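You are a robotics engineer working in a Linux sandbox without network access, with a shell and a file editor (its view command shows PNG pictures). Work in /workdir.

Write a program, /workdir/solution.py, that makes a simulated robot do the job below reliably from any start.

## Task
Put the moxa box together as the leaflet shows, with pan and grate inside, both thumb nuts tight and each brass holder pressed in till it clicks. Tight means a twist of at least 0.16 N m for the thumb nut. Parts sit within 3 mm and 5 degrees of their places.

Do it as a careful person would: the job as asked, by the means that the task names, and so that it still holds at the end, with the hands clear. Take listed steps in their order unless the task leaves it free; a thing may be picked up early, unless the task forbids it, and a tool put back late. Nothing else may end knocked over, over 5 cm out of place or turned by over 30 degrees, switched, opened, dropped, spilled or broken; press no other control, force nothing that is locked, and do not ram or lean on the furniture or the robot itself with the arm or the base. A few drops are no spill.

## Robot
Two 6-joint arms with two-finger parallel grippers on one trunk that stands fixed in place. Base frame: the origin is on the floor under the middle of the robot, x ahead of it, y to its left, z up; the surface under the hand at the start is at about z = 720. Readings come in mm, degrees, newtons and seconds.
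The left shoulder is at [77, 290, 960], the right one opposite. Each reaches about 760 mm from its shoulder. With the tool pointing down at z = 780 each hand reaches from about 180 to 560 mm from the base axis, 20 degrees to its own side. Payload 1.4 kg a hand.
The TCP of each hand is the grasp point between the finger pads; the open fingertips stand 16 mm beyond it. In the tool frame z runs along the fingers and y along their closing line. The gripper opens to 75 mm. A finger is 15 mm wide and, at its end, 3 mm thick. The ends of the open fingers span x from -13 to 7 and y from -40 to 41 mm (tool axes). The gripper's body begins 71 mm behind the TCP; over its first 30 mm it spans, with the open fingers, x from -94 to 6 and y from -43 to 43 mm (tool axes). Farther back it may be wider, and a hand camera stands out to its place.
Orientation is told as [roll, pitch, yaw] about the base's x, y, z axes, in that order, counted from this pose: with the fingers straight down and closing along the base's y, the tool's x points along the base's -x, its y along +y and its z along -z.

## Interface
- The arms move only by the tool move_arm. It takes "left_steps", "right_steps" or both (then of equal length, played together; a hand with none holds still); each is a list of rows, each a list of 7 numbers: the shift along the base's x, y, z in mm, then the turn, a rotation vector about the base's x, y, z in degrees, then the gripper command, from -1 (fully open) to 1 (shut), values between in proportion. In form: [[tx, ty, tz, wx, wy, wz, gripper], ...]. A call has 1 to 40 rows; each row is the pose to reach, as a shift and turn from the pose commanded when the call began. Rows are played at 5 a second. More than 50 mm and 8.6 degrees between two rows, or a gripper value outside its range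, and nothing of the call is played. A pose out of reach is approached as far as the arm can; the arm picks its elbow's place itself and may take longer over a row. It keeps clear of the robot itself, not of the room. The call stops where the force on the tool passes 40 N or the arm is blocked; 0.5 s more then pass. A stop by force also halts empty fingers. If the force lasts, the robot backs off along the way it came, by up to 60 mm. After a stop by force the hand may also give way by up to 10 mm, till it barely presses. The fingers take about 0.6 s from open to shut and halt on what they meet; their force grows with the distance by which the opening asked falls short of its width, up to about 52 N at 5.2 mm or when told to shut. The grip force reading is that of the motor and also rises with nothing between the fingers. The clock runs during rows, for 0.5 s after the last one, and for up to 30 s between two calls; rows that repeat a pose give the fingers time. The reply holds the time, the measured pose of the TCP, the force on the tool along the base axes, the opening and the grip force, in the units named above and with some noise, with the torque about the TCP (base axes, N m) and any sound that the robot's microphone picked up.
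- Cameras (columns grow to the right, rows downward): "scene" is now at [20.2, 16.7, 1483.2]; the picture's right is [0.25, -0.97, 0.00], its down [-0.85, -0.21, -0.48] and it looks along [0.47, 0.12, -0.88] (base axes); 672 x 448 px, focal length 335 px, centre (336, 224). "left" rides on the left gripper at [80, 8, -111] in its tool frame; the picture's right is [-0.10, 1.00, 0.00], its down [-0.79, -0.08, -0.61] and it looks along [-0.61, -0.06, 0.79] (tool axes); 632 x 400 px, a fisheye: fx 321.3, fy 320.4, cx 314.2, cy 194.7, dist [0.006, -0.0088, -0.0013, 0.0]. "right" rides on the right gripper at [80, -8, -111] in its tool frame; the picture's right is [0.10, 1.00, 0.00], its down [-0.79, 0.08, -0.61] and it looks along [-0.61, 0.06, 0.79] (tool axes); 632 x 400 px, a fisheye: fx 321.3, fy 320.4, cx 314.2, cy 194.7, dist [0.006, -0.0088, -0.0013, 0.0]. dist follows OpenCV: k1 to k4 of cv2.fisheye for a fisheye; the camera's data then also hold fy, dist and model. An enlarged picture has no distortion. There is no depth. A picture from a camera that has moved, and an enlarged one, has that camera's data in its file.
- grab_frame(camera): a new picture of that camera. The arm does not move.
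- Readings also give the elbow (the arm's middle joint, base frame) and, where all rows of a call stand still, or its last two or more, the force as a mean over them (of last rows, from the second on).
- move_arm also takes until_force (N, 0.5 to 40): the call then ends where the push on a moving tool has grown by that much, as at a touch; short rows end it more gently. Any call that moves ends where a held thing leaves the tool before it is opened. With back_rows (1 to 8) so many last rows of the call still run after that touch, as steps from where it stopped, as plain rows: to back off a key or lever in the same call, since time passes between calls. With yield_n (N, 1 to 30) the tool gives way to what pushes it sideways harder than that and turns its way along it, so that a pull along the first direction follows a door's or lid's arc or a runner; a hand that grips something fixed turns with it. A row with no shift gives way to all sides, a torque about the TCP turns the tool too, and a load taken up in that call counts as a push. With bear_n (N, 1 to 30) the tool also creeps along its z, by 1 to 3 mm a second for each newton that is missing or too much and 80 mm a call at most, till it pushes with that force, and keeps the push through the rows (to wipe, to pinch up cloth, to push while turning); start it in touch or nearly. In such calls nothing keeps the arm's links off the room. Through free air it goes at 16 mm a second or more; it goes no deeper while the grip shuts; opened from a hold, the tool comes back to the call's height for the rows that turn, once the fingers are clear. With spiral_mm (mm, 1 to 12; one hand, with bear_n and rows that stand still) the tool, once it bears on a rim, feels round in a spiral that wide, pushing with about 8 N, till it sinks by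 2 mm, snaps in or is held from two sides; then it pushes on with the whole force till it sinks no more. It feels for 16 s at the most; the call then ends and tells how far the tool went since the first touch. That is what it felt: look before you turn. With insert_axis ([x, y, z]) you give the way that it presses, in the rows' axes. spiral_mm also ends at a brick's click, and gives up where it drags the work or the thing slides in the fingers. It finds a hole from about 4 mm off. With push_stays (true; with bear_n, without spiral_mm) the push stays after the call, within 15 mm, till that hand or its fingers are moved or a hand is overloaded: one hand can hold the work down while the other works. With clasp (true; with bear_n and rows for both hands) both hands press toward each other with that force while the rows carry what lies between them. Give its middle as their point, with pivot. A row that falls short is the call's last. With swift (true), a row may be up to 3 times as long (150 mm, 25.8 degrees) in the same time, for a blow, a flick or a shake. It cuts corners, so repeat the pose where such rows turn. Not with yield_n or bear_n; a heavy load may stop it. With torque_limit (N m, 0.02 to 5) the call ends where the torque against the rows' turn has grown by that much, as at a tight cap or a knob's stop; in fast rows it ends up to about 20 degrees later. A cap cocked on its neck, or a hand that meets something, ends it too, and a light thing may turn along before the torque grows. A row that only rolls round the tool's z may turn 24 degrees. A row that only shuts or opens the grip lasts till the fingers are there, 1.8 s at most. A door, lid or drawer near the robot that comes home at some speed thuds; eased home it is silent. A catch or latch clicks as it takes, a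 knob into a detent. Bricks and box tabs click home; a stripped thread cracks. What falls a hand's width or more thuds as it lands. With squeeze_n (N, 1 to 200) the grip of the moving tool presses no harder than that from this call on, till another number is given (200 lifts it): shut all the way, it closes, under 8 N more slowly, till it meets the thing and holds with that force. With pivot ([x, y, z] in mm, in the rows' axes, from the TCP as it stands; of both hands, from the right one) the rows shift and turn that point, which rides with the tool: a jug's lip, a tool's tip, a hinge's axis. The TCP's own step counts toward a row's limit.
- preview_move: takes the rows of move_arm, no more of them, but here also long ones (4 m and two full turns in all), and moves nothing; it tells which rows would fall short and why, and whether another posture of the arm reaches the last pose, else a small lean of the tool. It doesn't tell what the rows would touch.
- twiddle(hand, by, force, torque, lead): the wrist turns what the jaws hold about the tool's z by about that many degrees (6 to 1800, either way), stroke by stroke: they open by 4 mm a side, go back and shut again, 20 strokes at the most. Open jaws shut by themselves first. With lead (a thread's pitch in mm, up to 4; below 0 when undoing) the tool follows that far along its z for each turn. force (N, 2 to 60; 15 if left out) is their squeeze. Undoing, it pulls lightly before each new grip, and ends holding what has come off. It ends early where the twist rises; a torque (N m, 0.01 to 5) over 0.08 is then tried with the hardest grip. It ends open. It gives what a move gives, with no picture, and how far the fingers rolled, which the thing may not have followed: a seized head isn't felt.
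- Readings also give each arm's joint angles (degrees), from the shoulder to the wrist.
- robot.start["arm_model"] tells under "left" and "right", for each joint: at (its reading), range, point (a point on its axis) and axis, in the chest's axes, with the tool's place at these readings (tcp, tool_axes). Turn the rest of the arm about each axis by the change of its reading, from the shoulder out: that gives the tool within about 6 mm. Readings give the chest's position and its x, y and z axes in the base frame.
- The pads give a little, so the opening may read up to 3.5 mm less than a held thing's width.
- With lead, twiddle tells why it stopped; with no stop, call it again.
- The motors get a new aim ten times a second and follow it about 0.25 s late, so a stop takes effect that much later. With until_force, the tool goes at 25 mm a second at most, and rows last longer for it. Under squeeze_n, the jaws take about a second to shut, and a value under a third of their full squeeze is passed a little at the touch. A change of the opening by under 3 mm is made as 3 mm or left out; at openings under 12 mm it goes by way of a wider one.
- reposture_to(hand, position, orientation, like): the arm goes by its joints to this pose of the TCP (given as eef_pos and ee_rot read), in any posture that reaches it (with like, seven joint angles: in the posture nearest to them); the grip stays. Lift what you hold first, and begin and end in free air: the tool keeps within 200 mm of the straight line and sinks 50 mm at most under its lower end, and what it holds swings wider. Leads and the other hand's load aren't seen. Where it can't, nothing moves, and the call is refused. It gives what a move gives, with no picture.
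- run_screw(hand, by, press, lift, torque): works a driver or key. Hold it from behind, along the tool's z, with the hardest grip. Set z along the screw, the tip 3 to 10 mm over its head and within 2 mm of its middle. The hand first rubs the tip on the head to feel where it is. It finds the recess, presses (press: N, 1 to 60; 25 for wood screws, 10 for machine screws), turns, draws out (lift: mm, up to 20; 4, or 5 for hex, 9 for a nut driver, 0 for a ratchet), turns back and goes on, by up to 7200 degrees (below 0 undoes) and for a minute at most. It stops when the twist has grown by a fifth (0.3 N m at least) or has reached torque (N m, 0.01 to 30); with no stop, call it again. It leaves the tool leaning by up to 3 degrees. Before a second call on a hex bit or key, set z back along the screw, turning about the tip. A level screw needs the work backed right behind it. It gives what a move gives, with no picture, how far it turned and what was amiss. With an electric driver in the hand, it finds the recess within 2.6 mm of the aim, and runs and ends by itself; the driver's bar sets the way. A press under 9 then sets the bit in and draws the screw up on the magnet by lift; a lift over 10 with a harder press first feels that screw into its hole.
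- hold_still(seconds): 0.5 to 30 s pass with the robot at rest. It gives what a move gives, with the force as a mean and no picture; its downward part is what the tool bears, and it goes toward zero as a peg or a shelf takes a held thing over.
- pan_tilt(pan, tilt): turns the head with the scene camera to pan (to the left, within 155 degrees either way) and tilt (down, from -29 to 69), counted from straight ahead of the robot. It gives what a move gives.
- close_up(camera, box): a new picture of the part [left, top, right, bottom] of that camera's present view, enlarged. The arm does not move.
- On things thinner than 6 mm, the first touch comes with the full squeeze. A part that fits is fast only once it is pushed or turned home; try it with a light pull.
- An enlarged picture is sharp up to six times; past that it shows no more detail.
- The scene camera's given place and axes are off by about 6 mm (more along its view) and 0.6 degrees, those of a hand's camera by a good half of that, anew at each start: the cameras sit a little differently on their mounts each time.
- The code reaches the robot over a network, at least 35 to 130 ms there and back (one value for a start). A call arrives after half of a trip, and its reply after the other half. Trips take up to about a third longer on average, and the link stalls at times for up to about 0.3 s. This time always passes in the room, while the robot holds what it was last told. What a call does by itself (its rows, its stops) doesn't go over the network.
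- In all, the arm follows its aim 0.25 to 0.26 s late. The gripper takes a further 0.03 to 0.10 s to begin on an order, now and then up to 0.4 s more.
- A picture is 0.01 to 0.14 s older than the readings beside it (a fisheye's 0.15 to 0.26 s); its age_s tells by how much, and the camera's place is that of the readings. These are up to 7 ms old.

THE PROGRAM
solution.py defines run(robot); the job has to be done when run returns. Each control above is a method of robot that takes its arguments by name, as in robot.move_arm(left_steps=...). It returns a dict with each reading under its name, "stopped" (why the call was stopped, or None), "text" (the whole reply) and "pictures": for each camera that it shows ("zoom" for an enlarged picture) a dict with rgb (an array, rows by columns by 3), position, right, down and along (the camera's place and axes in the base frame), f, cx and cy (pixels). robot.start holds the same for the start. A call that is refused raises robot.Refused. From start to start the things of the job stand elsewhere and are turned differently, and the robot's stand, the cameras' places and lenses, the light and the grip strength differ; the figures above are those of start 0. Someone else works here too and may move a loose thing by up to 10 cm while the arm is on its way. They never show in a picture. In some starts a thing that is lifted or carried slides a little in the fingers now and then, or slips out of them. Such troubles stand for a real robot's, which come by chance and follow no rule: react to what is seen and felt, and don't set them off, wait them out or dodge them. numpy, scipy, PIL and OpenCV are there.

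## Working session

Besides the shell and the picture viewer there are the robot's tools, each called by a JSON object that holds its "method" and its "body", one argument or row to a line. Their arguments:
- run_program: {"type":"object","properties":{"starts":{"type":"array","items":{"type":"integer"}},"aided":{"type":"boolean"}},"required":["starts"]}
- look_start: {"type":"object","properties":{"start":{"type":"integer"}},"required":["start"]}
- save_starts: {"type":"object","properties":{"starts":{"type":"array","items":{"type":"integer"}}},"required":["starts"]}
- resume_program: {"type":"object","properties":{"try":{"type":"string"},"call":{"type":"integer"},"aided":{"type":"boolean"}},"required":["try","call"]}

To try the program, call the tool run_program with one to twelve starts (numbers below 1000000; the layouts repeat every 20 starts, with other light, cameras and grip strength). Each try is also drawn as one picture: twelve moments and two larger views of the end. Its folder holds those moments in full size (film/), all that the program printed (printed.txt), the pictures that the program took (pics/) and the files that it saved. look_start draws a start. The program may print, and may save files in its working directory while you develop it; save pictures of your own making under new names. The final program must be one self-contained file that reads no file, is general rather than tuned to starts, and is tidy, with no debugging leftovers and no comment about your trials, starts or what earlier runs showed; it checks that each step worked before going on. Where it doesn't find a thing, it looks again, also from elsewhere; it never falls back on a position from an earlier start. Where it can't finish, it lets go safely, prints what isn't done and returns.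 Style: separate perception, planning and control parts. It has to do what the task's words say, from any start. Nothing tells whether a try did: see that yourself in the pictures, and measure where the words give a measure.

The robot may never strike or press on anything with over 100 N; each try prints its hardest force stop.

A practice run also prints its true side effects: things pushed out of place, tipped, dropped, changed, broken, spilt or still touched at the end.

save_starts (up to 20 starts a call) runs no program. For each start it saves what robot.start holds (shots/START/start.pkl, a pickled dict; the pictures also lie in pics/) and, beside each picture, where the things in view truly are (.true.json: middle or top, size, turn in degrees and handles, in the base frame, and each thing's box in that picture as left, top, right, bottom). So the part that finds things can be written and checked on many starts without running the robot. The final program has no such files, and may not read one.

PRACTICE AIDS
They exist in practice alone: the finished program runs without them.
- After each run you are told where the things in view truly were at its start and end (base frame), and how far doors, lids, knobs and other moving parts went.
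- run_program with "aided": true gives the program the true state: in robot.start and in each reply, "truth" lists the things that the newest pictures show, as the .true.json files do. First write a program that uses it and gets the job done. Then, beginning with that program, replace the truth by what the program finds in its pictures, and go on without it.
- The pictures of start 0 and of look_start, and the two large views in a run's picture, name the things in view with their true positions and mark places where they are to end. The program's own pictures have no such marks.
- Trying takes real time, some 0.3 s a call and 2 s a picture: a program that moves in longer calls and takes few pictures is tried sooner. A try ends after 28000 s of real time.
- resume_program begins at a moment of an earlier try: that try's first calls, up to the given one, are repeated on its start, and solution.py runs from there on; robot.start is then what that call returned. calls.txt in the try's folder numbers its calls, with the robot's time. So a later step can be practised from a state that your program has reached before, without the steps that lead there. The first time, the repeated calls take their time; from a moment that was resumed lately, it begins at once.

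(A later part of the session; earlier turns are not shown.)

```bash
cd /workdir; cat dev/harness.py; cat src/00_head.py; cat src/20_kit.py
```

```text
"""dev only: logging, overlays, checkpoints"""
import sys,os,time,pickle,io,traceback; sys.path.insert(0,'/workdir/dev')
import lib
from util import *
class Spy:
    def __init__(s,robot,n0=0):
        s.r=robot;s.n=n0;s.start=robot.start;s.Refused=robot.Refused;s.truth=[];s.t=robot.start.get('time',0);s.log=open('calls.log','w')
    def __getattr__(s,name):
        f=getattr(s.r,name)
        def g(**k):
            r=f(**k);s.n+=1;s.t=r.get('time',s.t)
            if r.get('truth'): s.truth=r['truth']['things'] if isinstance(r['truth'],dict) else r['truth']
            h='left' if 'left_steps' in k else 'right' if 'right_steps' in k else None
            if h:
                txt=[l for l in r['text'].split('\n') if l.strip() and not l.startswith(('left_','right_','time','chest','head pan','left joints','right joints'))]
                print(s.n,f't{s.t:.1f}',h,len(k[h+'_steps']),{a:b for a,b in k.items() if 'steps' not in a},r[h+'_eef_pos'],r[h+'_ee_rot'],'F',r[h+'_contact_force'],'M',r[h+'_wrist_torque'],'w',r[h+'_width'],r[h+'_finger_force'],r['stopped'] or '',*txt,file=s.log,flush=True)
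            else: print(s.n,name,k,file=s.log,flush=True)
            return r
        return g
SPY=None;JOB=None;K=[0]
def say(*a):
    print(f'[{SPY.n} t{SPY.t:.0f}]',*a,flush=True);print('#',*a,file=SPY.log,flush=True)
def true_err(b):
    key=b.shape.name.split()[-1];tr=SPY.truth
    bd=[t for t in tr if t['name'].endswith('board')]
    if bd: JOB.y0=bd[0]['centre'][1]
    c=[t for t in tr if t['name'].split()[-1]==key]
    if not c or not hasattr(JOB,'y0'): return '?'
    W=pose(at=(488,JOB.y0,720))@inv(JOB.scene.pose);p=apply(W,b.middle);t=min(c,key=lambda t:norm(p-t['centre']))
    return f"err{(p-t['centre']).round(1)} tilt {deg(b.tilt):.1f}/{t['tilt']} yaw {deg(heading((W@b.pose)[:3,0]))-90:.1f}/{t['yaw']}"
def true_of(b):
    key=b.shape.name.split()[-1];c=[t for t in SPY.truth if t['name'].split()[-1]==key]
    if not c or not hasattr(JOB,'y0'): return None
    W=JOB.scene.pose@inv(pose(at=(488,JOB.y0,720)));t=min(c,key=lambda t:norm(b.middle-apply(W,t['centre'])));return apply(W,t['centre']),t['tilt']
def keep(tag,views,*rest):
    import copy;os.makedirs('fits',exist_ok=True);vs=[]
    for v in views:
        v=copy.copy(v);v.rgb=cv2.imencode('.png',v.rgb.astype(np.uint8))[1];v.hidden=cv2.imencode('.png',v.hidden)[1];v.tones=None;vs.append(v)
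    P(open(f'fits/{SPY.n:04d}_{K[0]}_{tag}.pkl','wb')).dump((vs,*rest))
def unkeep(f):
    vs,*rest=U(open(f,'rb')).load()
    for v in vs: v.rgb=cv2.imdecode(v.rgb,1).astype(np.float32);v.hidden=cv2.imdecode(v.hidden,0);v.tones=cv2.GaussianBlur(v.rgb@TONES,(0,0),0.7)
    return (vs,*rest)
def snap(view,bodies,others,tag):
    K[0]+=1;os.makedirs('ov',exist_ok=True)
    draw(view,bodies,others,k=1 if not view.fisheye else 2,name=f'ov/{SPY.n:04d}_{K[0]}_{tag}.jpg')
def wrap_(obj,name,after):
    f=getattr(obj,name);f=getattr(f,'orig',f)
    def g(*a,**k):
        r=f(*a,**k);after(r,*a,**k);return r
    g.orig=f;setattr(obj,name,g)
LAST={}
def install():
    def fb(r,views,body,others,*a,**k): LAST.update(fit=r,views=views,body=body,others=others,args=a)
    wrap_(lib,'fit_body',fb)
    def shown(tag):
        def after(r,*a,**k):
            if tag=='find' and r: LAST['fit']=lib.fit_body.orig(LAST['views'],r,LAST['others'],spreads(.05,.05),1,1);LAST['body']=a[3]
            f=LAST['fit'];b=LAST['body'].at(f.pose);d=step_between(LAST['body'].pose,f.pose,b.middle)
            say(tag,b.shape.name,'OK' if r else 'FAIL',f'm{f.match:.2f} n{f.count:.0f} moved',d[:3].round(1),deg(d[3:]).round(1),true_err(b))
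            snap(LAST['views'][0],[b],LAST['others'],tag);keep(tag,LAST['views'],LAST['body'],LAST['others'],LAST['args'],true_of(b))
        return after
    wrap_(lib,'find_again',shown('find'));wrap_(lib,'see_held',shown('held'));wrap_(lib,'see_seated',shown('seated'))
    wrap_(lib.Arm,'settle',lambda r,arm,*a,**k:say('settle',r[:3].round(1),deg(r[3:]).round(1),'lag',deg(arm.lag).round(1)))
    wrap_(lib.HandCamera,'learn_pose',lambda r,cam,views,scene,held=None:(say('pose',r,'rest',cam.model.state[22:25].round(1),deg(cam.model.state[25:]).round(2)),r or snap(views[0],scene.fixtures,scene.bodies(*scene.fixtures),'pose')))
    from u14 import show
    lib.print=lambda *a:say('MISHAP',*a)
    wrap_(lib,'lower',lambda r,arm,T,*a:say('lower short',round(r,1),(T[:2,3]-arm.tool[:2,3]).round(1)))
    wrap_(lib,'next_feel',lambda r,m:m and say('missed',m[-1][:2].round(1),'next',r[:2]))
    wrap_(lib,'still_there',lambda r,sc,v,b,l:(not r or b in sc.seated) and say('still',r,b.shape.name,b.middle.round(),round(LAST['fit'].match,2)))
    wrap_(lib,'press',lambda r,sc,w:say('press',True,w.arm.width));wrap_(lib,'to_press',lambda r,*a:say('PRESS',r and (r.arm.side,round(deg(heading(-r.pick.tool[:3,0]))),round(deg(angle_between(r.pick.tool[:3,2],-UP))),round(r.toil,1))))
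    wrap_(lib,'twist_firmly',lambda r,way,sw:say('firm',r[0]>lib.FIRM_TWIST,round(deg(r[1])),round(r[0],2)))
    wrap_(lib,'to_turn',lambda r,*a:say('TURN',r[0] and show(r[0]),round(deg(r[1]))))
    wrap_(lib,'survey',lambda r,sc,h:say('survey',len(sc.loose),[f'{b.shape.name[-4:]}{b.middle[:2].round()}t{deg(b.tilt):.0f}:{m:.2f}' for b,m in sc.loose.items() if m<lib.SURE]))
    wrap_(lib.Job,'fill',lambda r,job,seat:(say('FILLED' if r else 'GAVE UP',seat.shape.name),save(str(job.scene.seats.index(seat)))))
    wrap_(lib,'next_transfer',lambda r,*a:say('PLAN',show(r) if r else None))
NAMES={id(v):k for k,v in vars(lib).items() if isinstance(v,(lib.Shape,))}
class P(pickle.Pickler):
    def persistent_id(s,o): return 'robot' if o is SPY else NAMES.get(id(o))
class U(pickle.Unpickler):
    def persistent_load(s,k): return SPY if k=='robot' else getattr(lib,k)
def save(tag,*extra):
    for a in JOB.arms: a.reply={k:v for k,v in a.reply.items() if k!='pictures'}
    P(open(f'ck_{SPY.n}_{tag}.pkl','wb')).dump((JOB,SPY.n,extra));say('CHECKPOINT',tag)
def whole(robot,ck=None,first=0,last=99):
    job,_=begin(robot,ck)
    try:
        if not ck: job.get_bearings();save('b')
        if all(job.fill(s) for s in job.scene.seats[first:last] if not s.done) and last==99: say('LAST LOOK',job.last_look())
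        job.withdraw()
        say('RESULT',[int(s.done) for s in job.scene.seats])
    except Exception: say('CRASH',traceback.format_exc())
    print(' '*1400)
def begin(robot,ck=None):
    global SPY,JOB
    SPY=Spy(robot);install()
    if ck:
        JOB,SPY.n,extra=U(open('/workdir/runs/'+ck,'rb')).load()
        if not hasattr(JOB,'amiss'):
            JOB.amiss=False
            for a in JOB.arms: a.setbacks=[]
            for s in JOB.scene.seats:
                s.fast=s.__dict__.pop('done') and s.shape in (NUT,HOLDER);s.turned=0.
                if s.shape is STICK: s.place=(0,0,5);s.depth=27
        JOB.errand=None
        for a in JOB.arms: a.clicked=False
        for a,o in zip(JOB.arms,JOB.arms[::-1]): o.linkage.keep_off(parking(JOB.scene.pose[1,3],a.side)[:3,3])
        return JOB,extra
    JOB=lib.Job(SPY);return JOB,()
def stress(robot,which,ck=None,seed=None,lo=0.,hi=1.):
    """drops each part once on purpose, on its way to the seat; nuts are not tightened"""
    job,_=begin(robot,ck)
    rng=np.random.default_rng(seed if seed is not None else int(abs(robot.start['left_eef_pos'][0])*1000+abs(robot.start['right_eef_pos'][2])*10))
    todo={'n':0};travel=lib.Arm.travel
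    def drop_travel(arm,T,bodies,opening=None):
        if not(arm.held and todo['n'] and job.errand and job.errand.seat): return travel(arm,T,bodies,opening)
        todo['n']-=1
        path=arm.through(route(arm,arm.command(T)-arm.lag,arm.width,bodies));f=rng.uniform(lo,hi);k=max(1,int(len(path)*f))
        arm.run(path[:k]);p=arm.load.middle;arm.run([path[k-1]]*3,arm.width+8);arm.run([path[k-1]]*5,0)
        say('DROPPED',arm.held.shape.name,round(f,2),p.round(),arm.reply.get('heard'));raise Mishap('forced drop')
    lib.Arm.travel=drop_travel
    fin=lib.Job.finish
    def finish(j,seat):
        if seat.shape is NUT: seat.fast=False;seat.__class__=type('S',(lib.Seat,),{'done':property(lambda s:bool(s.part))})
        else: fin(j,seat)
    lib.Job.finish=finish
    globals()['save']=lambda *a:None
    try:
        if not ck: job.get_bearings()
        out=[]
        for i,s in enumerate(job.scene.seats):
            if i not in which and not (i in (1,2) and max(which)>2): continue
            todo['n']=int(i in which);ok=job.fill(s) if not s.host or s.host.part else None;out.append((i,ok))
            if not ok:
                job.withdraw();job.amiss=False;job.robot.grab_frame(camera='scene');say('TRUTH',[(t['name'][-6:],t['centre'],t['tilt']) for t in SPY.truth if t['name'].split()[-1]==s.shape.name.split()[-1]])
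                if s.shape in PLATES: break
        job.withdraw();say('RESULT',[i for i,ok in out if not ok])
    except Exception: say('CRASH',traceback.format_exc())
    print(' '*1400)
"""Puts the moxa box together: pan, grate, lid, two thumb nuts, four brass holders, four sticks.

Lengths are in mm, forces in N and angles in radians, unless a name or comment says degrees.
The parts of this file, in order: geometry, the kit, perception, planning, control, the job.
"""
import contextlib
import functools
import itertools
from dataclasses import dataclass, replace

import cv2
import numpy as np
from scipy.optimize import linprog
from scipy.spatial.transform import Rotation



# ======================================================================================
# The kit: what each thing looks like, and where it belongs
# ======================================================================================

# A finish is red, green, blue and gloss; a glossy face may look brighter or darker than its colour.
WOOD, BEECH, WALNUT = (240, 190, 108, 0), (232, 186, 132, 0), (115, 68, 48, 0)
GREEN, WHITE, BLACK, FLUTED = (148, 163, 135, 0), (232, 227, 216, 0), (60, 57, 57, 0), (34, 33, 33, 0)
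PAPER, BAND, HERB = (255, 250, 228, 0), (50, 115, 70, 0), (160, 148, 95, 0)
STEEL, BRASS = (205, 201, 192, 0.7), (200, 146, 30, 0.45)

HOLES = [(33, -40), (33, 40), (-33, 40), (-33, -40)]        # for the holders, from the box's middle; far ones first
STUDS = [(0, -79), (0, 79)]
NUT_TRAVEL, PITCH = 6.0, 1.0                                # from where a nut's thread takes, down to the lid


def peg(diameter, low, high, finish, x=0.0, y=0.0):
    return Lathe([(diameter / 2, low, finish), (diameter / 2, high, finish), (0, high, None)], x, y)


def plain(finish, *profile):
    return Lathe([(r, z, finish) for r, z in profile])


BOOTH = Shape("booth", Prism(Rect(1400, 1290), -30, 0, WHITE, sharp=False),
              Prism(Rect(20, 1290, 450, 0), -30, 900, WHITE, sharp=False),
              *[Prism(Rect(1400, 20, 0, y), -30, 900, WHITE, sharp=False) for y in (-650, 650)])
BOARD = Shape("board", Prism(Rect(320, 860), 0, 14, GREEN))
CLEATS = Shape("cleats", *[Prism(Rect(10, 144, x, 0), 0, 8, BEECH) for x in (-69.5, 69.5)],
               *[Prism(Rect(92, 10, 0, y), 0, 8, BEECH) for y in (-95.5, 95.5)])
STAND = Shape("stand", Prism(Disc(37), 0, 18, BEECH, (Disc(21),)))
BOX = Shape("box", Prism(Rect(128, 180), 0, 8, WOOD, (Rect(76, 104),)),
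            Prism(Rect(128, 180), 8, 28, WOOD, (Rect(92, 120),)),
            Prism(Rect(128, 180), 28, 60, WOOD, (Rect(108, 136),)),
            *[peg(6, 60, 82, STEEL, *xy) for xy in STUDS])
PAN = Shape("pan", Prism(Rect(90, 118), 0, 4, STEEL, (Rect(80, 108),)), Prism(Rect(80, 108), 0, 2, STEEL),
            peg(16, 2, 18, STEEL))
GRATE = Shape("grate", Prism(Rect(106, 134), 0, 4, BLACK), peg(16, 4, 18, BLACK))
LID = Shape("lid", Prism(Rect(128, 180), 0, 10, WOOD, (*[Disc(25.5, *xy) for xy in HOLES],
                                                       *[Disc(8, *xy) for xy in STUDS])), peg(22, 10, 36, WALNUT))
NUT = Shape("thumb nut", Lathe([(0, 0, BLACK), (12.4, 0, FLUTED), (12.4, 15.7, FLUTED), (10.5, 18, BLACK),
                                (0, 18, None)]))
HOLDER = Shape("brass holder", plain(BRASS, (9.5, 0), (10.5, 0), (12, 2), (12, 18), (15.5, 18), (15.5, 31),
                                     (14.5, 32), (11.5, 32), (9.5, 27), (9.5, 0)))
STICK = Shape("moxa stick", Lathe([(0, 0, HERB), (8, 0, HERB), (9.15, 1.3, PAPER), (9.15, 15.3, BAND),
                                   (9.15, 20.5, PAPER), (9.15, 69.5, BAND), (9.15, 74.7, PAPER), (9.15, 88.7, HERB),
                                   (8, 90, HERB), (0, 90, None)]))

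PLATES = (PAN, GRATE, LID)
COUNTS = {PAN: 1, GRATE: 1, LID: 1, NUT: 2, HOLDER: 4, STICK: 4}
WEIGHTS = {PAN: 0.5, GRATE: 0.9, LID: 1.5, NUT: 0.1, HOLDER: 0.7, STICK: 0.1}
SURE, CONFIRMED = 0.65, 2.0     # how well a part was seen: clearly from afar, and from close by


@dataclass(eq=False)
class Seat:
    """The place of one part: on the box, or on the part that fills another seat."""
    shape: Shape
    place: tuple
    depth: float                # how far over its place the part is when it first meets the seat
    host: "Seat" = None
    part: Body = None
    fast: bool = False          # whether a nut is tight, or a holder has clicked
    turned: float = 0.0         # how far a nut has been run down

    @property
    def done(self):
        return bool(self.part) and (self.fast or self.shape not in (NUT, HOLDER))

    @property
    def proud(self):
        """How far over its place the part is while it is only set in."""
        rest = {NUT: NUT_TRAVEL - PITCH * self.turned / (2 * np.pi), HOLDER: 1.0}.get(self.shape, 0.0)
        return 0.0 if self.fast else max(rest, 0.0)

    @property
    def hover(self):
        """How far above its place the part is held for a look at both."""
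        return self.depth + (42 if self.shape is PAN else 14)


class Scene:
    """The work board with what is fixed to it, the parts that are seated, and those that lie about."""

    def __init__(self, board_pose):
        self.pose = board_pose
        self.booth = Body(BOOTH, board_pose)
        self.board = Body(BOARD, board_pose)
        self.box = Body(BOX, board_pose @ pose(at=(80, 0, 14)))
        self.stands = [Body(STAND, board_pose @ pose(at=(-10, -205 - 63 * i, 14))) for i in range(4)]
        self.fixtures = [self.board, Body(CLEATS, self.box.pose), self.box, *self.stands]
        self.loose = {}             # each part, and how well it was seen
        self.phantoms = []          # what passed for a part from afar, but not from close by
        lid = Seat(LID, (0, 0, 60), 22)
        holders = [Seat(HOLDER, (*xy, -8), 18, lid) for xy in HOLES]
        self.seats = [Seat(PAN, (0, 0, 8), 20), Seat(GRATE, (0, 0, 28), 32), lid,
                      *[Seat(NUT, (*xy, 70), 12) for xy in STUDS], *holders,
                      *[Seat(STICK, (0, 0, 5), 27, holder) for holder in holders]]

    @property
    def seated(self):
        return [seat.part for seat in self.seats if seat.part]

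    def bodies(self, *but):
        return [b for b in (self.booth, *self.fixtures, *self.seated, *self.loose) if b not in but]

    def host(self, seat):
        return seat.host.part if seat.host else self.box

    def goal(self, seat, over=0.0):
        return Body(seat.shape, self.host(seat).pose @ pose(at=np.add(seat.place, UP * over)))

    def sits_in(self, seat, body):
        """Whether a body is where a part that was set into a seat would be."""
        goal = self.goal(seat, seat.proud)
        off = body.middle - goal.middle
        askew = body.shape in PLATES and abs(body.pose[:3, 0] @ goal.pose[:3, 1]) > np.sin(rad(5))
        upright = abs(body.axis[2]) if body.shape is STICK else body.axis[2]
        return norm(off[:2]) < 5 and abs(off[2]) < 3.5 and upright > np.cos(rad(5)) and not askew

    def put(self, seat, seen=None):
        """Notes a part as being in a seat. A lid has some play there, so it stays where it was seen."""
        seat.part = self.goal(seat, seat.proud)
        if seen and seat.shape is LID:
            seat.part = seen.at(pose(rot_z(heading(seen.pose[:, 0])), (*seen.pose[:2, 3], seat.part.pose[2, 3])))

    def adopt(self, seat):
        """Lets a loose part that was clearly seen in an empty seat fill it; returns whether there was one."""
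        for body in self.surely_loose(seat.shape):
            if self.sits_in(seat, body):
                del self.loose[body]
                self.put(seat, body)
                return True
        return False

    def surely_loose(self, shape):
        return {body for body, match in self.loose.items() if body.shape is shape and match > SURE}

    def forget_doubtful(self):
        self.loose = {body: match for body, match in self.loose.items() if match > SURE}

    def dismiss(self, body):
        """Takes a loose part for a mistake."""
        del self.loose[body]
        self.phantoms.append(body)

    def all_found(self, shape):
        """Whether all parts of a kind are seated or were clearly seen."""
        return not self.missing(shape) and all(m > SURE for body, m in self.loose.items() if body.shape is shape)

    def missing(self, shape):
        return COUNTS[shape] - sum(body.shape is shape for body in self.bodies())

    def stand_of(self, body):
        """The stand that a stick is in, or None."""
        return next((stand for stand in self.stands if body.distance(stand.middle) < 0), None)

    def note(self, body, match):
        """Adds a loose part, unless all of its kind are known, or its place is taken or has deceived before."""
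        deceived = sum(b.shape is body.shape and norm(b.middle - body.middle) < 15 for b in self.phantoms)
        if self.missing(body.shape) and self.has_room(body) and deceived < (3 if match > SURE else 1):
            self.loose[body] = match
        return body in self.loose

    def has_room(self, body, *but):
        return all(other.distance(body.middle) > 2 and np.mean(other.distance(body.skin) < -3) < 0.25
                   for other in self.bodies(*but))

    def heights(self, points, *but):
        """The height of the topmost surface under or over each point."""
        eye = points.mean(0) + 1e5 * UP
        rays = unit(points - eye)
        return np.maximum(eye[2] + cast(self.bodies(*but), eye, rays)[0] * rays[:, 2], self.pose[2, 3])
```

```bash
cd /workdir; cat runs/*/calls.log 2>/dev/null | grep -o "heard[^\"]\{0,40\}" | sort | uniq -c | sort -rn | head; cat dev/presslog.sh; sh dev/presslog.sh 036 | cut -c1-220 | tail -50
```

```text
    125 heard: snap
     27 heard: thud
      7 heard: pop
      4 heard: thud stops so far: 1
      4 heard: snap stops so far: 1
      1 heard: thud stops so far: 2, the hardest at 4
      1 heard: thud stopped in row 12 (left hand): th
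      1 heard: snap stops so far: 4
      1 heard: snap stops so far: 2 stopped in row 15
      1 heard: snap stops so far: 2
#!/bin/bash
for d in /workdir/runs/$1*; do echo "== $d"; awk '/^# PRESS/{p=1} p&&!/grab_frame|close_up|^# pose/{print} /^# (FILLED|GAVE)/{p=0}' $d/calls.log | sed 's/stops so far.*//' | cut -c1-${W:-190}; done
# seated brass holder OK m0.82 n109 moved [-0.4  0.2  0.8] [0.1 0.3 0. ] err[ 1.5 -0.7  0.8] tilt 0.3/0 yaw -90.0/52.0
446 t963.1 left 6 {} [596.6, 96.2, 862.5] [-0.3, -33.0, -17.1] F [1.5, 0.2, 0.4] M [-0.01, 0.04, -0.02] w 3.4 0.0 
448 t966.5 left 13 {} [596.5, 96.1, 835.7] [0.3, -33.6, -17.3] F [-3.0, 0.9, 0.5] M [-0.01, 0.0, 0.01] w 3.4 0.1 
449 t969.7 left 13 {} [595.8, 95.2, 837.1] [-0.2, -33.5, -16.8] F [0.3, 0.4, 0.3] M [0.02, 0.0, -0.03] w 3.4 0.0 
# settle [-0.3 -0.2 -1.8] [ 0.3  0.2 -0.2] lag [ 0.1  0.4 -0.1  0.2 -0.2 -0.2]
450 t971.5 left 6 {} [596.1, 95.5, 824.0] [-0.2, -33.3, -16.8] F [-1.6, 0.8, 0.3] M [0.02, 0.02, 0.02] w 3.4 0.0 
451 t973.3 left 6 {} [596.5, 96.0, 820.3] [-0.3, -33.7, -16.6] F [-0.3, -0.3, 1.3] M [-0.05, -0.04, 0.01] w 3.1 0.0 
# lower short 2.7 [-1.1 -1.1]
452 t977.2 left 16 {} [596.6, 96.6, 819.3] [-0.4, -33.6, -16.7] F [-3.3, 0.8, 1.9] M [0.01, 0.09, -0.05] w 2.2 0.1 
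453 t981.4 left 18 {} [596.8, 95.8, 818.3] [-0.6, -33.3, -16.5] F [-2.2, 1.1, 0.8] M [0.01, 0.08, 0.01] w 2.2 0.1  heard: snap
454 t982.8 left 4 {} [596.6, 95.7, 818.4] [-0.6, -33.3, -16.6] F [0.4, -0.3, 0.1] M [-0.01, 0.03, -0.01] w 0.0 40.8 
455 t985.5 left 10 {} [597.4, 97.3, 855.4] [-0.5, -32.8, -16.5] F [-1.0, 0.1, 0.1] M [0.02, -0.01, 0.04] w 0.0 40.8 
# press True 0.0
# seated brass holder OK m0.79 n116 moved [0.  0.7 0.6] [-0.   0.3 -0. ] err[ 2.  -0.2  0.6] tilt 0.3/0 yaw -90.0/52.0
458 t990.3 left 19 {} [235.4, 378.9, 1030.0] [-0.9, -8.5, 18.4] F [0.1, 0.4, 0.6] M [0.03, 0.0, 0.03] w 0.0 40.4 
# FILLED brass holder
# PRESS ('left', -15, 20, np.float64(0.0))
523 t1109.1 left 12 {} [532.8, 97.1, 869.8] [-0.7, -18.4, -16.8] F [0.3, 0.4, -0.7] M [0.0, -0.02, -0.03] w 3.1 0.1 
525 t1112.6 left 13 {} [532.0, 96.3, 836.8] [-0.8, -18.4, -16.4] F [0.9, -0.3, 0.4] M [0.04, 0.04, -0.02] w 3.1 0.0 
526 t1115.8 left 13 {} [531.6, 95.3, 837.4] [-0.6, -18.1, -16.9] F [-1.8, 0.2, 0.2] M [0.0, -0.02, 0.02] w 3.1 0.1 
# settle [-1.   0.1 -0.4] [-0.1  0.1  0.2] lag [ 0.   0.4 -0.1  0.2 -0.1 -0.1]
527 t1117.6 left 6 {} [531.2, 95.9, 825.4] [-0.6, -18.1, -16.9] F [-0.8, 1.2, 0.1] M [0.02, 0.0, -0.01] w 3.1 0.1 
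528 t1119.2 left 5 {} [531.4, 95.7, 821.4] [-0.6, -18.1, -16.9] F [-0.8, 0.4, 1.1] M [-0.02, -0.02, 0.0] w 3.1 0.0 
# lower short 1.3 [-0.9 -0.3]
529 t1122.3 left 12 {} [531.7, 96.4, 821.1] [-0.7, -18.2, -17.0] F [-2.9, 1.7, 1.1] M [-0.03, -0.04, -0.02] w 2.8 0.1 
530 t1125.7 left 14 {} [531.7, 96.6, 820.6] [-0.8, -17.9, -17.1] F [3.1, -1.2, 1.8] M [0.05, 0.06, 0.01] w 2.5 0.1  heard: snap
531 t1127.1 left 4 {} [531.9, 95.9, 821.3] [-0.9, -18.1, -17.0] F [-0.4, 0.9, 1.9] M [-0.02, -0.04, 0.02] w 0.0 40.7 
532 t1129.8 left 10 {} [532.3, 96.4, 857.0] [-0.9, -17.8, -17.0] F [0.4, -0.7, 0.4] M [-0.01, 0.0, -0.01] w 0.0 41.0 
# press True 0.0
# seated brass holder OK m0.84 n121 moved [-0.8  0.8  1. ] [ 0.   0.3 -0. ] err[ 1.2 -0.1  1. ] tilt 0.3/0 yaw -90.0/-126.0
535 t1134.6 left 18 {} [238.8, 379.7, 1028.3] [-1.0, -8.6, 18.4] F [0.5, -0.4, 0.0] M [0.01, -0.06, 0.04] w 0.0 40.6 
# FILLED brass holder
# PRESS ('left', -30, 25, np.float64(0.5))
592 t1225.3 right 23 {} [233.2, -440.6, 1027.5] [1.0, -10.1, -11.0] F [-0.1, -0.9, 0.3] M [-0.01, 0.01, -0.05] w 39.5 0.1 
593 t1230.0 left 20 {} [533.7, 15.8, 867.9] [-0.8, -23.2, -31.7] F [-0.6, 0.5, -0.3] M [0.03, 0.02, 0.02] w 3.9 0.1 
595 t1233.5 left 13 {} [532.3, 18.7, 836.7] [-0.9, -23.3, -31.3] F [1.0, 1.2, 0.9] M [0.03, -0.01, -0.02] w 3.9 0.0 
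596 t1236.7 left 13 {} [532.7, 16.8, 836.7] [-0.7, -23.4, -31.7] F [0.3, 0.0, -0.3] M [0.04, 0.0, -0.02] w 3.9 0.1 
597 t1240.0 left 13 {} [530.9, 17.4, 836.7] [-0.6, -23.0, -31.7] F [4.5, -2.3, -0.5] M [0.03, 0.04, -0.01] w 3.9 0.1 
# settle [ 0.7 -0.4  0.7] [-0.2  0.   0.1] lag [-0.   0.5 -0.8  0.7 -0.1 -0.1]
598 t1241.8 left 6 {} [532.3, 17.9, 826.6] [-0.6, -23.1, -31.6] F [-0.9, 1.1, 0.1] M [-0.03, -0.03, -0.03] w 3.9 0.1 
599 t1243.4 left 5 {} [532.0, 17.3, 822.6] [-0.7, -23.2, -31.6] F [-2.0, 0.4, 2.8] M [0.04, 0.02, -0.02] w 3.6 0.0 
# lower short 2.5 [-0.4 -0.4]
600 t1246.8 left 14 {} [531.8, 17.8, 822.7] [-1.1, -23.3, -31.7] F [-3.1, 1.4, -0.1] M [-0.02, -0.04, -0.03] w 3.4 0.0 
601 t1250.6 left 16 {} [531.6, 17.3, 820.8] [-1.2, -23.0, -31.8] F [-2.7, 2.1, 0.9] M [0.0, 0.04, 0.0] w 3.4 0.1  heard: snap
602 t1252.1 left 4 {} [532.4, 17.0, 822.2] [-1.3, -23.2, -31.8] F [-1.8, 0.4, 0.3] M [0.01, 0.0, 0.0] w 0.0 41.1 
603 t1254.7 left 10 {} [532.9, 18.0, 857.0] [-1.3, -23.0, -31.8] F [0.0, -0.3, -1.0] M [0.04, 0.0, 0.0] w 0.0 41.0 
# press True 0.0
# seated brass holder OK m0.79 n118 moved [-0.6  0.6  0.6] [ 0.1 -0.  -0. ] err[ 1.4 -0.4  0.6] tilt 0.1/0 yaw -90.0/-159.0
606 t1259.9 left 20 {} [238.0, 377.6, 1027.7] [-1.0, -8.0, 18.6] F [-0.5, 0.9, 1.2] M [-0.02, -0.01, 0.03] w 0.0 40.7 
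# FILLED brass holder
```

```bash
cd /workdir; cat src/25_robot.py; cat src/45_inspect.py; ls runs | tr '\n' ' '
```

```text
# ======================================================================================
# The robot's own shape
# ======================================================================================

DOWN = np.diag([-1.0, 1.0, -1.0])       # the tool's axes when it points straight down
OPEN = 75.0

# A finger's outline as its camera sees it: x, distance from the pad, z (tool axes).
FINGER_OUTLINE = np.array([(7, 20, -43), (7, 7.8, -14), (7, 3, 13), (6.2, 2.4, 16), (5.2, 0.3, 16), (-4.4, 0, 14),
                           (-10.4, 0, 8), (-16.6, 0, 1), (-24.6, 0.5, -8), (-40.7, 1.6, -26)])
# A finger's sections: z, the x of its back, its thickness.
FINGER_SECTIONS = [(16, -4, 3), (12, -7, 3.5), (8, -11, 4), (3, -15, 5), (-3, -20, 6), (-10, -27, 7), (-18, -34, 10),
                   (-27, -43, 14), (-37, -58, 18), (-48, -88, 23), (-60, -88, 24), (-71, -88, 24)]


def aimed(azimuth, lean):
    """The tool's axes when it leans from straight down toward an azimuth, with its camera trailing."""
    return rot_z(azimuth) @ rot_y(-lean) @ DOWN


def finger(points, width, side):
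    return (np.asarray(points, float) + [0, width / 2, 0]) * [1, side, 1]


@functools.cache
def hand_balls(width):
    """Balls that cover the hand, with a margin that grows toward the wrist: centres (tool axes) and radii."""
    rings = []
    for z, back, thickness in FINGER_SECTIONS:
        xy = Rect(7 - back, thickness, (7 + back) / 2, thickness / 2).rim(3.0 + 0.15 * (16 - z))[0]
        xy = np.vstack([xy, [(x, y) for x in (7, back) for y in (0, thickness)]])
        rings += [(finger(raised(xy, z), width, side), np.full(len(xy), 0.06 * (16 - z))) for side in (-1, 1)]
    body = [(x, y, -86, 19) for x in range(-80, -7, 18) for y in (-32, -11, 11, 32)]
    camera = [(80, 0, -111, 24), *[(x, 0, -111, 9) for x in range(10, 70, 10)]]
    wrist = [(-44, 0, z, 46) for z in (-120, -145, -170)]
    rest = np.array(body + camera + wrist, float)
    return stacked([*rings, (rest[:, :3], rest[:, 3])])


class Linkage:
    """An arm as it is drawn. Its joints: swing, shoulder, elbow, wrist pitch, wrist yaw, roll."""
    LOW, HIGH = rad([[-148, -88, 2, -72, -88, -118], [148, 118, 165, 88, 88, 118]])
    STIFFNESS = np.array([80, 70, 80, 9, 10, 10]) * 1e3        # N mm to the radian
    OFFSET, UPPER, FORE, WRIST, HAND = 20.0, 264.0, np.array([245.0, 0, 60]), 74.0, np.array([44, 0, 166.3])
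    LOWER, KINK = norm(FORE), np.arctan2(FORE[2], FORE[0])
    FLANGE = rot_y(np.pi / 2)
    DECK = Prism(Rect(344, 900), 0, 851, BLACK)

    def __init__(self, side):
        self.outward = 1 if side == "left" else -1
        self.base = np.array([60.0, 300 * self.outward, 960])
        self.foot = Prism(Disc(125, *self.base[:2]), 0, 1020, BLACK)
        self.neighbour = None
        self.keep_off((230, -350 * self.outward))

    def keep_off(self, place):
        """Notes over which place the other hand waits."""
        self.neighbour = Prism(Disc(200, *place[:2]), 1010, 1400, BLACK)

    def frames(self, q):
        """A point on each joint's axis, the axes, and the tool's pose."""
        swing = rot_z(q[0])
        shoulder = self.base + swing[:, 0] * self.OFFSET
        elbow = shoulder + swing @ rot_y(q[1])[:, 2] * self.UPPER
        wrist = elbow + swing @ rot_y(q[1] + q[2] - np.pi / 2) @ self.FORE
        pitch = swing @ rot_y(q[1] + q[2] + q[3] - np.pi / 2)
        knuckle = wrist + pitch[:, 0] * self.WRIST
        R = pitch @ rot_z(q[4]) @ rot_x(q[5]) @ self.FLANGE
        return (np.array([self.base, shoulder, elbow, wrist, knuckle, knuckle]),
                np.array([UP, swing[:, 1], swing[:, 1], swing[:, 1], pitch[:, 2], R[:, 2]]),
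                pose(R, knuckle + R @ self.HAND))

    def tool(self, q):
        return self.frames(q)[2]

    def jacobian(self, q, point):
        """The step about a point on the tool that each joint makes."""
        points, axes, _ = self.frames(q)
        return np.r_[np.cross(axes, point - points).T, axes.T]

    def loads(self, q):
        """Roughly, the torque of the arm's own weight on the shoulder, elbow and wrist joints, in N m."""
        points, axes, T = self.frames(q)
        ends = np.vstack([points[1:], T[:3, 3]])
        middles, weights = (ends[1:] + ends[:-1]) / 2, np.array([13, 10, 4, 4, 8]) * 1e-3
        moments = np.array([weights[j:] @ (middles[j:] - points[j + 1]) for j in range(4)])
        return moments[:, 0] * axes[1:5, 1] - moments[:, 1] * axes[1:5, 0]

    def solve(self, T, stretch=False):
        """The joints for a tool pose. Where it is out of reach: None, or with stretch the straight arm."""
        R = T[:3, :3]
        p = T[:3, 3] - R @ self.HAND - self.base
        swing = heading(p)
        z = R[:, 2] @ rot_z(swing)
        pitch, yaw = np.arctan2(-z[2], z[0]), np.arcsin(np.clip(z[1], -1, 1))
        rolled = (rot_z(swing) @ rot_y(pitch) @ rot_z(yaw)).T @ R @ self.FLANGE.T
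        out, up = np.hypot(p[0], p[1]) - self.OFFSET - self.WRIST * np.cos(pitch), p[2] + self.WRIST * np.sin(pitch)
        cosine = (out ** 2 + up ** 2 - self.UPPER ** 2 - self.LOWER ** 2) / (2 * self.UPPER * self.LOWER)
        if abs(cosine) > 1 and not stretch:
            return None
        bend = np.arccos(np.clip(cosine, -1, 1))
        shoulder = np.arctan2(out, up) - np.arctan2(np.sin(bend), self.UPPER / self.LOWER + np.cos(bend))
        elbow = bend + self.KINK
        return np.array([swing, shoulder, elbow, wrap(pitch - shoulder - elbow + np.pi / 2), yaw,
                         np.arctan2(rolled[2, 1], rolled[1, 1])])

    def room(self, q):
        """How far the hand is from what the robot keeps it out of: its deck, the arm's foot, the other hand."""
        centres, radii = hand_balls(OPEN)
        points = apply(self.tool(q), centres[-34:])
        return min((solid.distance(points) - radii[-34:]).min() for solid in (self.DECK, self.foot, self.neighbour))

    def within_stops(self, q):
        return q.clip(self.LOW + rad(0.3), self.HIGH - rad(0.3))

    def slack(self, q):
        """How far the joints are from the nearest stop, or the elbow from being nearly straight."""
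        if q is None:
            return -np.pi
        return min((q - self.LOW).min(), (self.HIGH - q).min(), q[2] - self.KINK - rad(14))


# ======================================================================================
# Perception: a close look with a hand's camera
# ======================================================================================

def close_views(camera, whole, *bodies):
    """The view that shows some bodies best: an enlarged one where they are small enough."""
    points = np.vstack([body.skin for body in bodies])
    fits = np.ptp(whole.project(points), axis=0).max() < 0.6 * whole.size[1]
    return [camera.zoom(whole, points, 3)] if fits else [whole]


def wrong_end(view, nut):
    """Whether a nut's hole shows at the end that is taken for its top, or is missing at the other."""
    facing = unit(view.eye - nut.middle) @ nut.axis
    grid = np.stack(np.meshgrid(*[np.arange(-7, 7.1, 0.5)] * 2), -1)
    face = apply(nut.pose, np.dstack([grid, np.full(grid.shape[:2], NUT.height * (facing > 0))]))
    bright, r = cv2.GaussianBlur(view.sample(view.tones, view.project(face))[..., 0], (0, 0), 2), norm(grid, axis=-1)
    holed = bright[r < 4].min() < 0.6 * np.median(bright[(r > 4.5) & (r < 7)])
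    return abs(facing) > 0.3 and holed == (facing > 0)


def find_again(scene, camera, whole, body):
    """A loose part as it shows from close by, or None where it isn't about where it was."""
    views, others = close_views(camera, whole, body), scene.bodies(body)

    def fitted(guess):
        shaky = 5 if guess.shape in PLATES and guess.tilt > 0.03 else 0.3
        return fit_body(views, guess, others, resting_doubt(guess, 3) + spreads([0, 0, 0.8], [shaky, shaky, 0]), 5)

    fits = [fitted(body)]
    if not scene.stand_of(body):
        fits.append(fitted(identify(scene, views, [body], body)[1]))
        rivals = [] if body.shape in PLATES else guesses(scene, body.shape, whole.eye,
                                                         apply(body.pose, mark_of(body.shape)), None, body)
        fits += [fitted(identify(scene, views, rivals, body)[1])] if rivals else []
    fit = max(zip((0.02, 0.04, 0), fits), key=lambda pair: pair[0] + merit(pair[1]))[1]
    if fit.match < 0.45 or fit.count < 20 or not scene.has_room(body.at(fit.pose), body):
        return None
    if body.shape is NUT and wrong_end(views[0], body.at(fit.pose)):
        fit = fitted(body.at(fit.pose).flipped)
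    return body.at(fit.pose)


def see_seated(scene, camera, whole, seat):
    """The part in or at a seat as it shows, or None."""
    body = scene.goal(seat, seat.proud)
    fit = fit_body(close_views(camera, whole, body), body, scene.bodies(seat.part), spreads([1, 1, 3], 1.5), 6)
    return body.at(fit.pose) if fit.match > 0.4 and fit.count > 15 else None


def see_held(scene, camera, views, slip):
    """The part in a hand as it shows, or None; it may have slid by about so many mm and degrees."""
    arm = camera.arm
    part, R = arm.load, arm.tool[:3, :3]
    pads = np.eye(6)
    pads[:3, :3] = pads[3:, 3:] = R
    pads[:3, 3:] = np.cross(R.T, part.middle - apply(arm.tool, (0, 0, 9))).T
    doubt = pads @ spreads([slip, 0.4, slip], [0.7, 2 * slip, 0.7]) @ pads.T
    doubt[3:, 3:] += np.outer(part.axis, part.axis) * rad(slip) ** 2
    fit = fit_body(views, part, scene.bodies(), doubt, 2.5 * slip + 0.03 * part.shape.radius, 4)
    return part.at(fit.pose) if fit.match > 0.4 and fit.count > 12 else None
002_start1 003_start0 004_start0 005_start0 006_start0 007_start1 007_start26 007_start5 008_start5 008_start7 009_start0 009_start1 009_start11 009_start12 009_start13 009_start14 009_start17 009_start18 009_start2 009_start3 009_start4 009_start6 010_start1 011_start1 012_start1 013_start1 014_start1 014_start4 015_start1 015_start4 016_start1 016_start16 017_start1 018_start1 019_start1 020_start1 021_start1 022_start1 023_start0 023_start1 023_start16 023_start4 024_start16 025_start0 025_start1 025_start13 025_start2 026_start111 026_start132 026_start157 026_start178 026_start33 026_start43 026_start66 026_start90 027_start24 027_start25 027_start27 027_start28 027_start29 027_start34 027_start35 027_start36 027_start37 027_start39 028_start28 029_start15 029_start5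 029_start7 029_start9 030_start15 030_start5 030_start7 030_start9 031_start200 031_start201 031_start202 031_start204 031_start206 031_start210 031_start211 031_start213 031_start217 031_start218 032_start204 033_start204 034_start204 035_start24 036_start24 
```

```bash
cd /workdir; for d in runs/02[5-9]_* runs/03[0-6]_*; do [ -f $d/calls.log ] && awk -v d=$d '/heard: snap/{s=$0; getline n; if (n ~ /^# lower/) print d, substr(s,1,160)}' $d/calls.log; done | head; grep -n "Arm(" -r dev/*.py src/*.py | grep -v "^dev/lib\|solution_031" | head -20
```

```text
dev/u10.py:4:    lg=pickle.load(open(f'runs/009_start{s}/log.pkl','rb'));R=Fake(lg);arms=[FakeArm(s,lg['parked']) for s in('left','right')]
dev/u11.py:12:    lg=pickle.load(open(f'runs/009_start{s}/log.pkl','rb'));R=Fake(lg);arms=[FakeArm(s,lg['parked']) for s in('left','right')]
dev/u12.py:4:    lg=pickle.load(open(f'runs/009_start{s}/log.pkl','rb'));R=Fake(lg);arms=[FakeArm(s,lg['parked']) for s in('left','right')]
dev/u13.py:5:    lg=pickle.load(open(f'runs/009_start{s}/log.pkl','rb'));R=Fake(lg);arms={s:FakeArm(s,lg['parked']) for s in('left','right')}
dev/u14.py:4:ARMS=[PArm('left'),PArm('right')]
dev/u23.py:15:    lg=pickle.load(open(f,'rb'));R=Fake(lg);arms=[FakeArm(s,lg['parked']) for s in('left','right')]
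dev/u6.py:5:    lg=pickle.load(open(f,'rb'));R=Fake(lg);arms=[FakeArm(s,lg['parked']) for s in('left','right')]
dev/u7.py:4:    lg=pickle.load(open(f'runs/009_start{s}/log.pkl','rb'));R=Fake(lg);arms=[FakeArm(s,lg['parked']) for s in('left','right')]
dev/v1.py:2:arms=[PArm('left'),PArm('right')]
src/70_job.py:15:        self.arms = [Arm(robot, side) for side in ("left", "right")]
```

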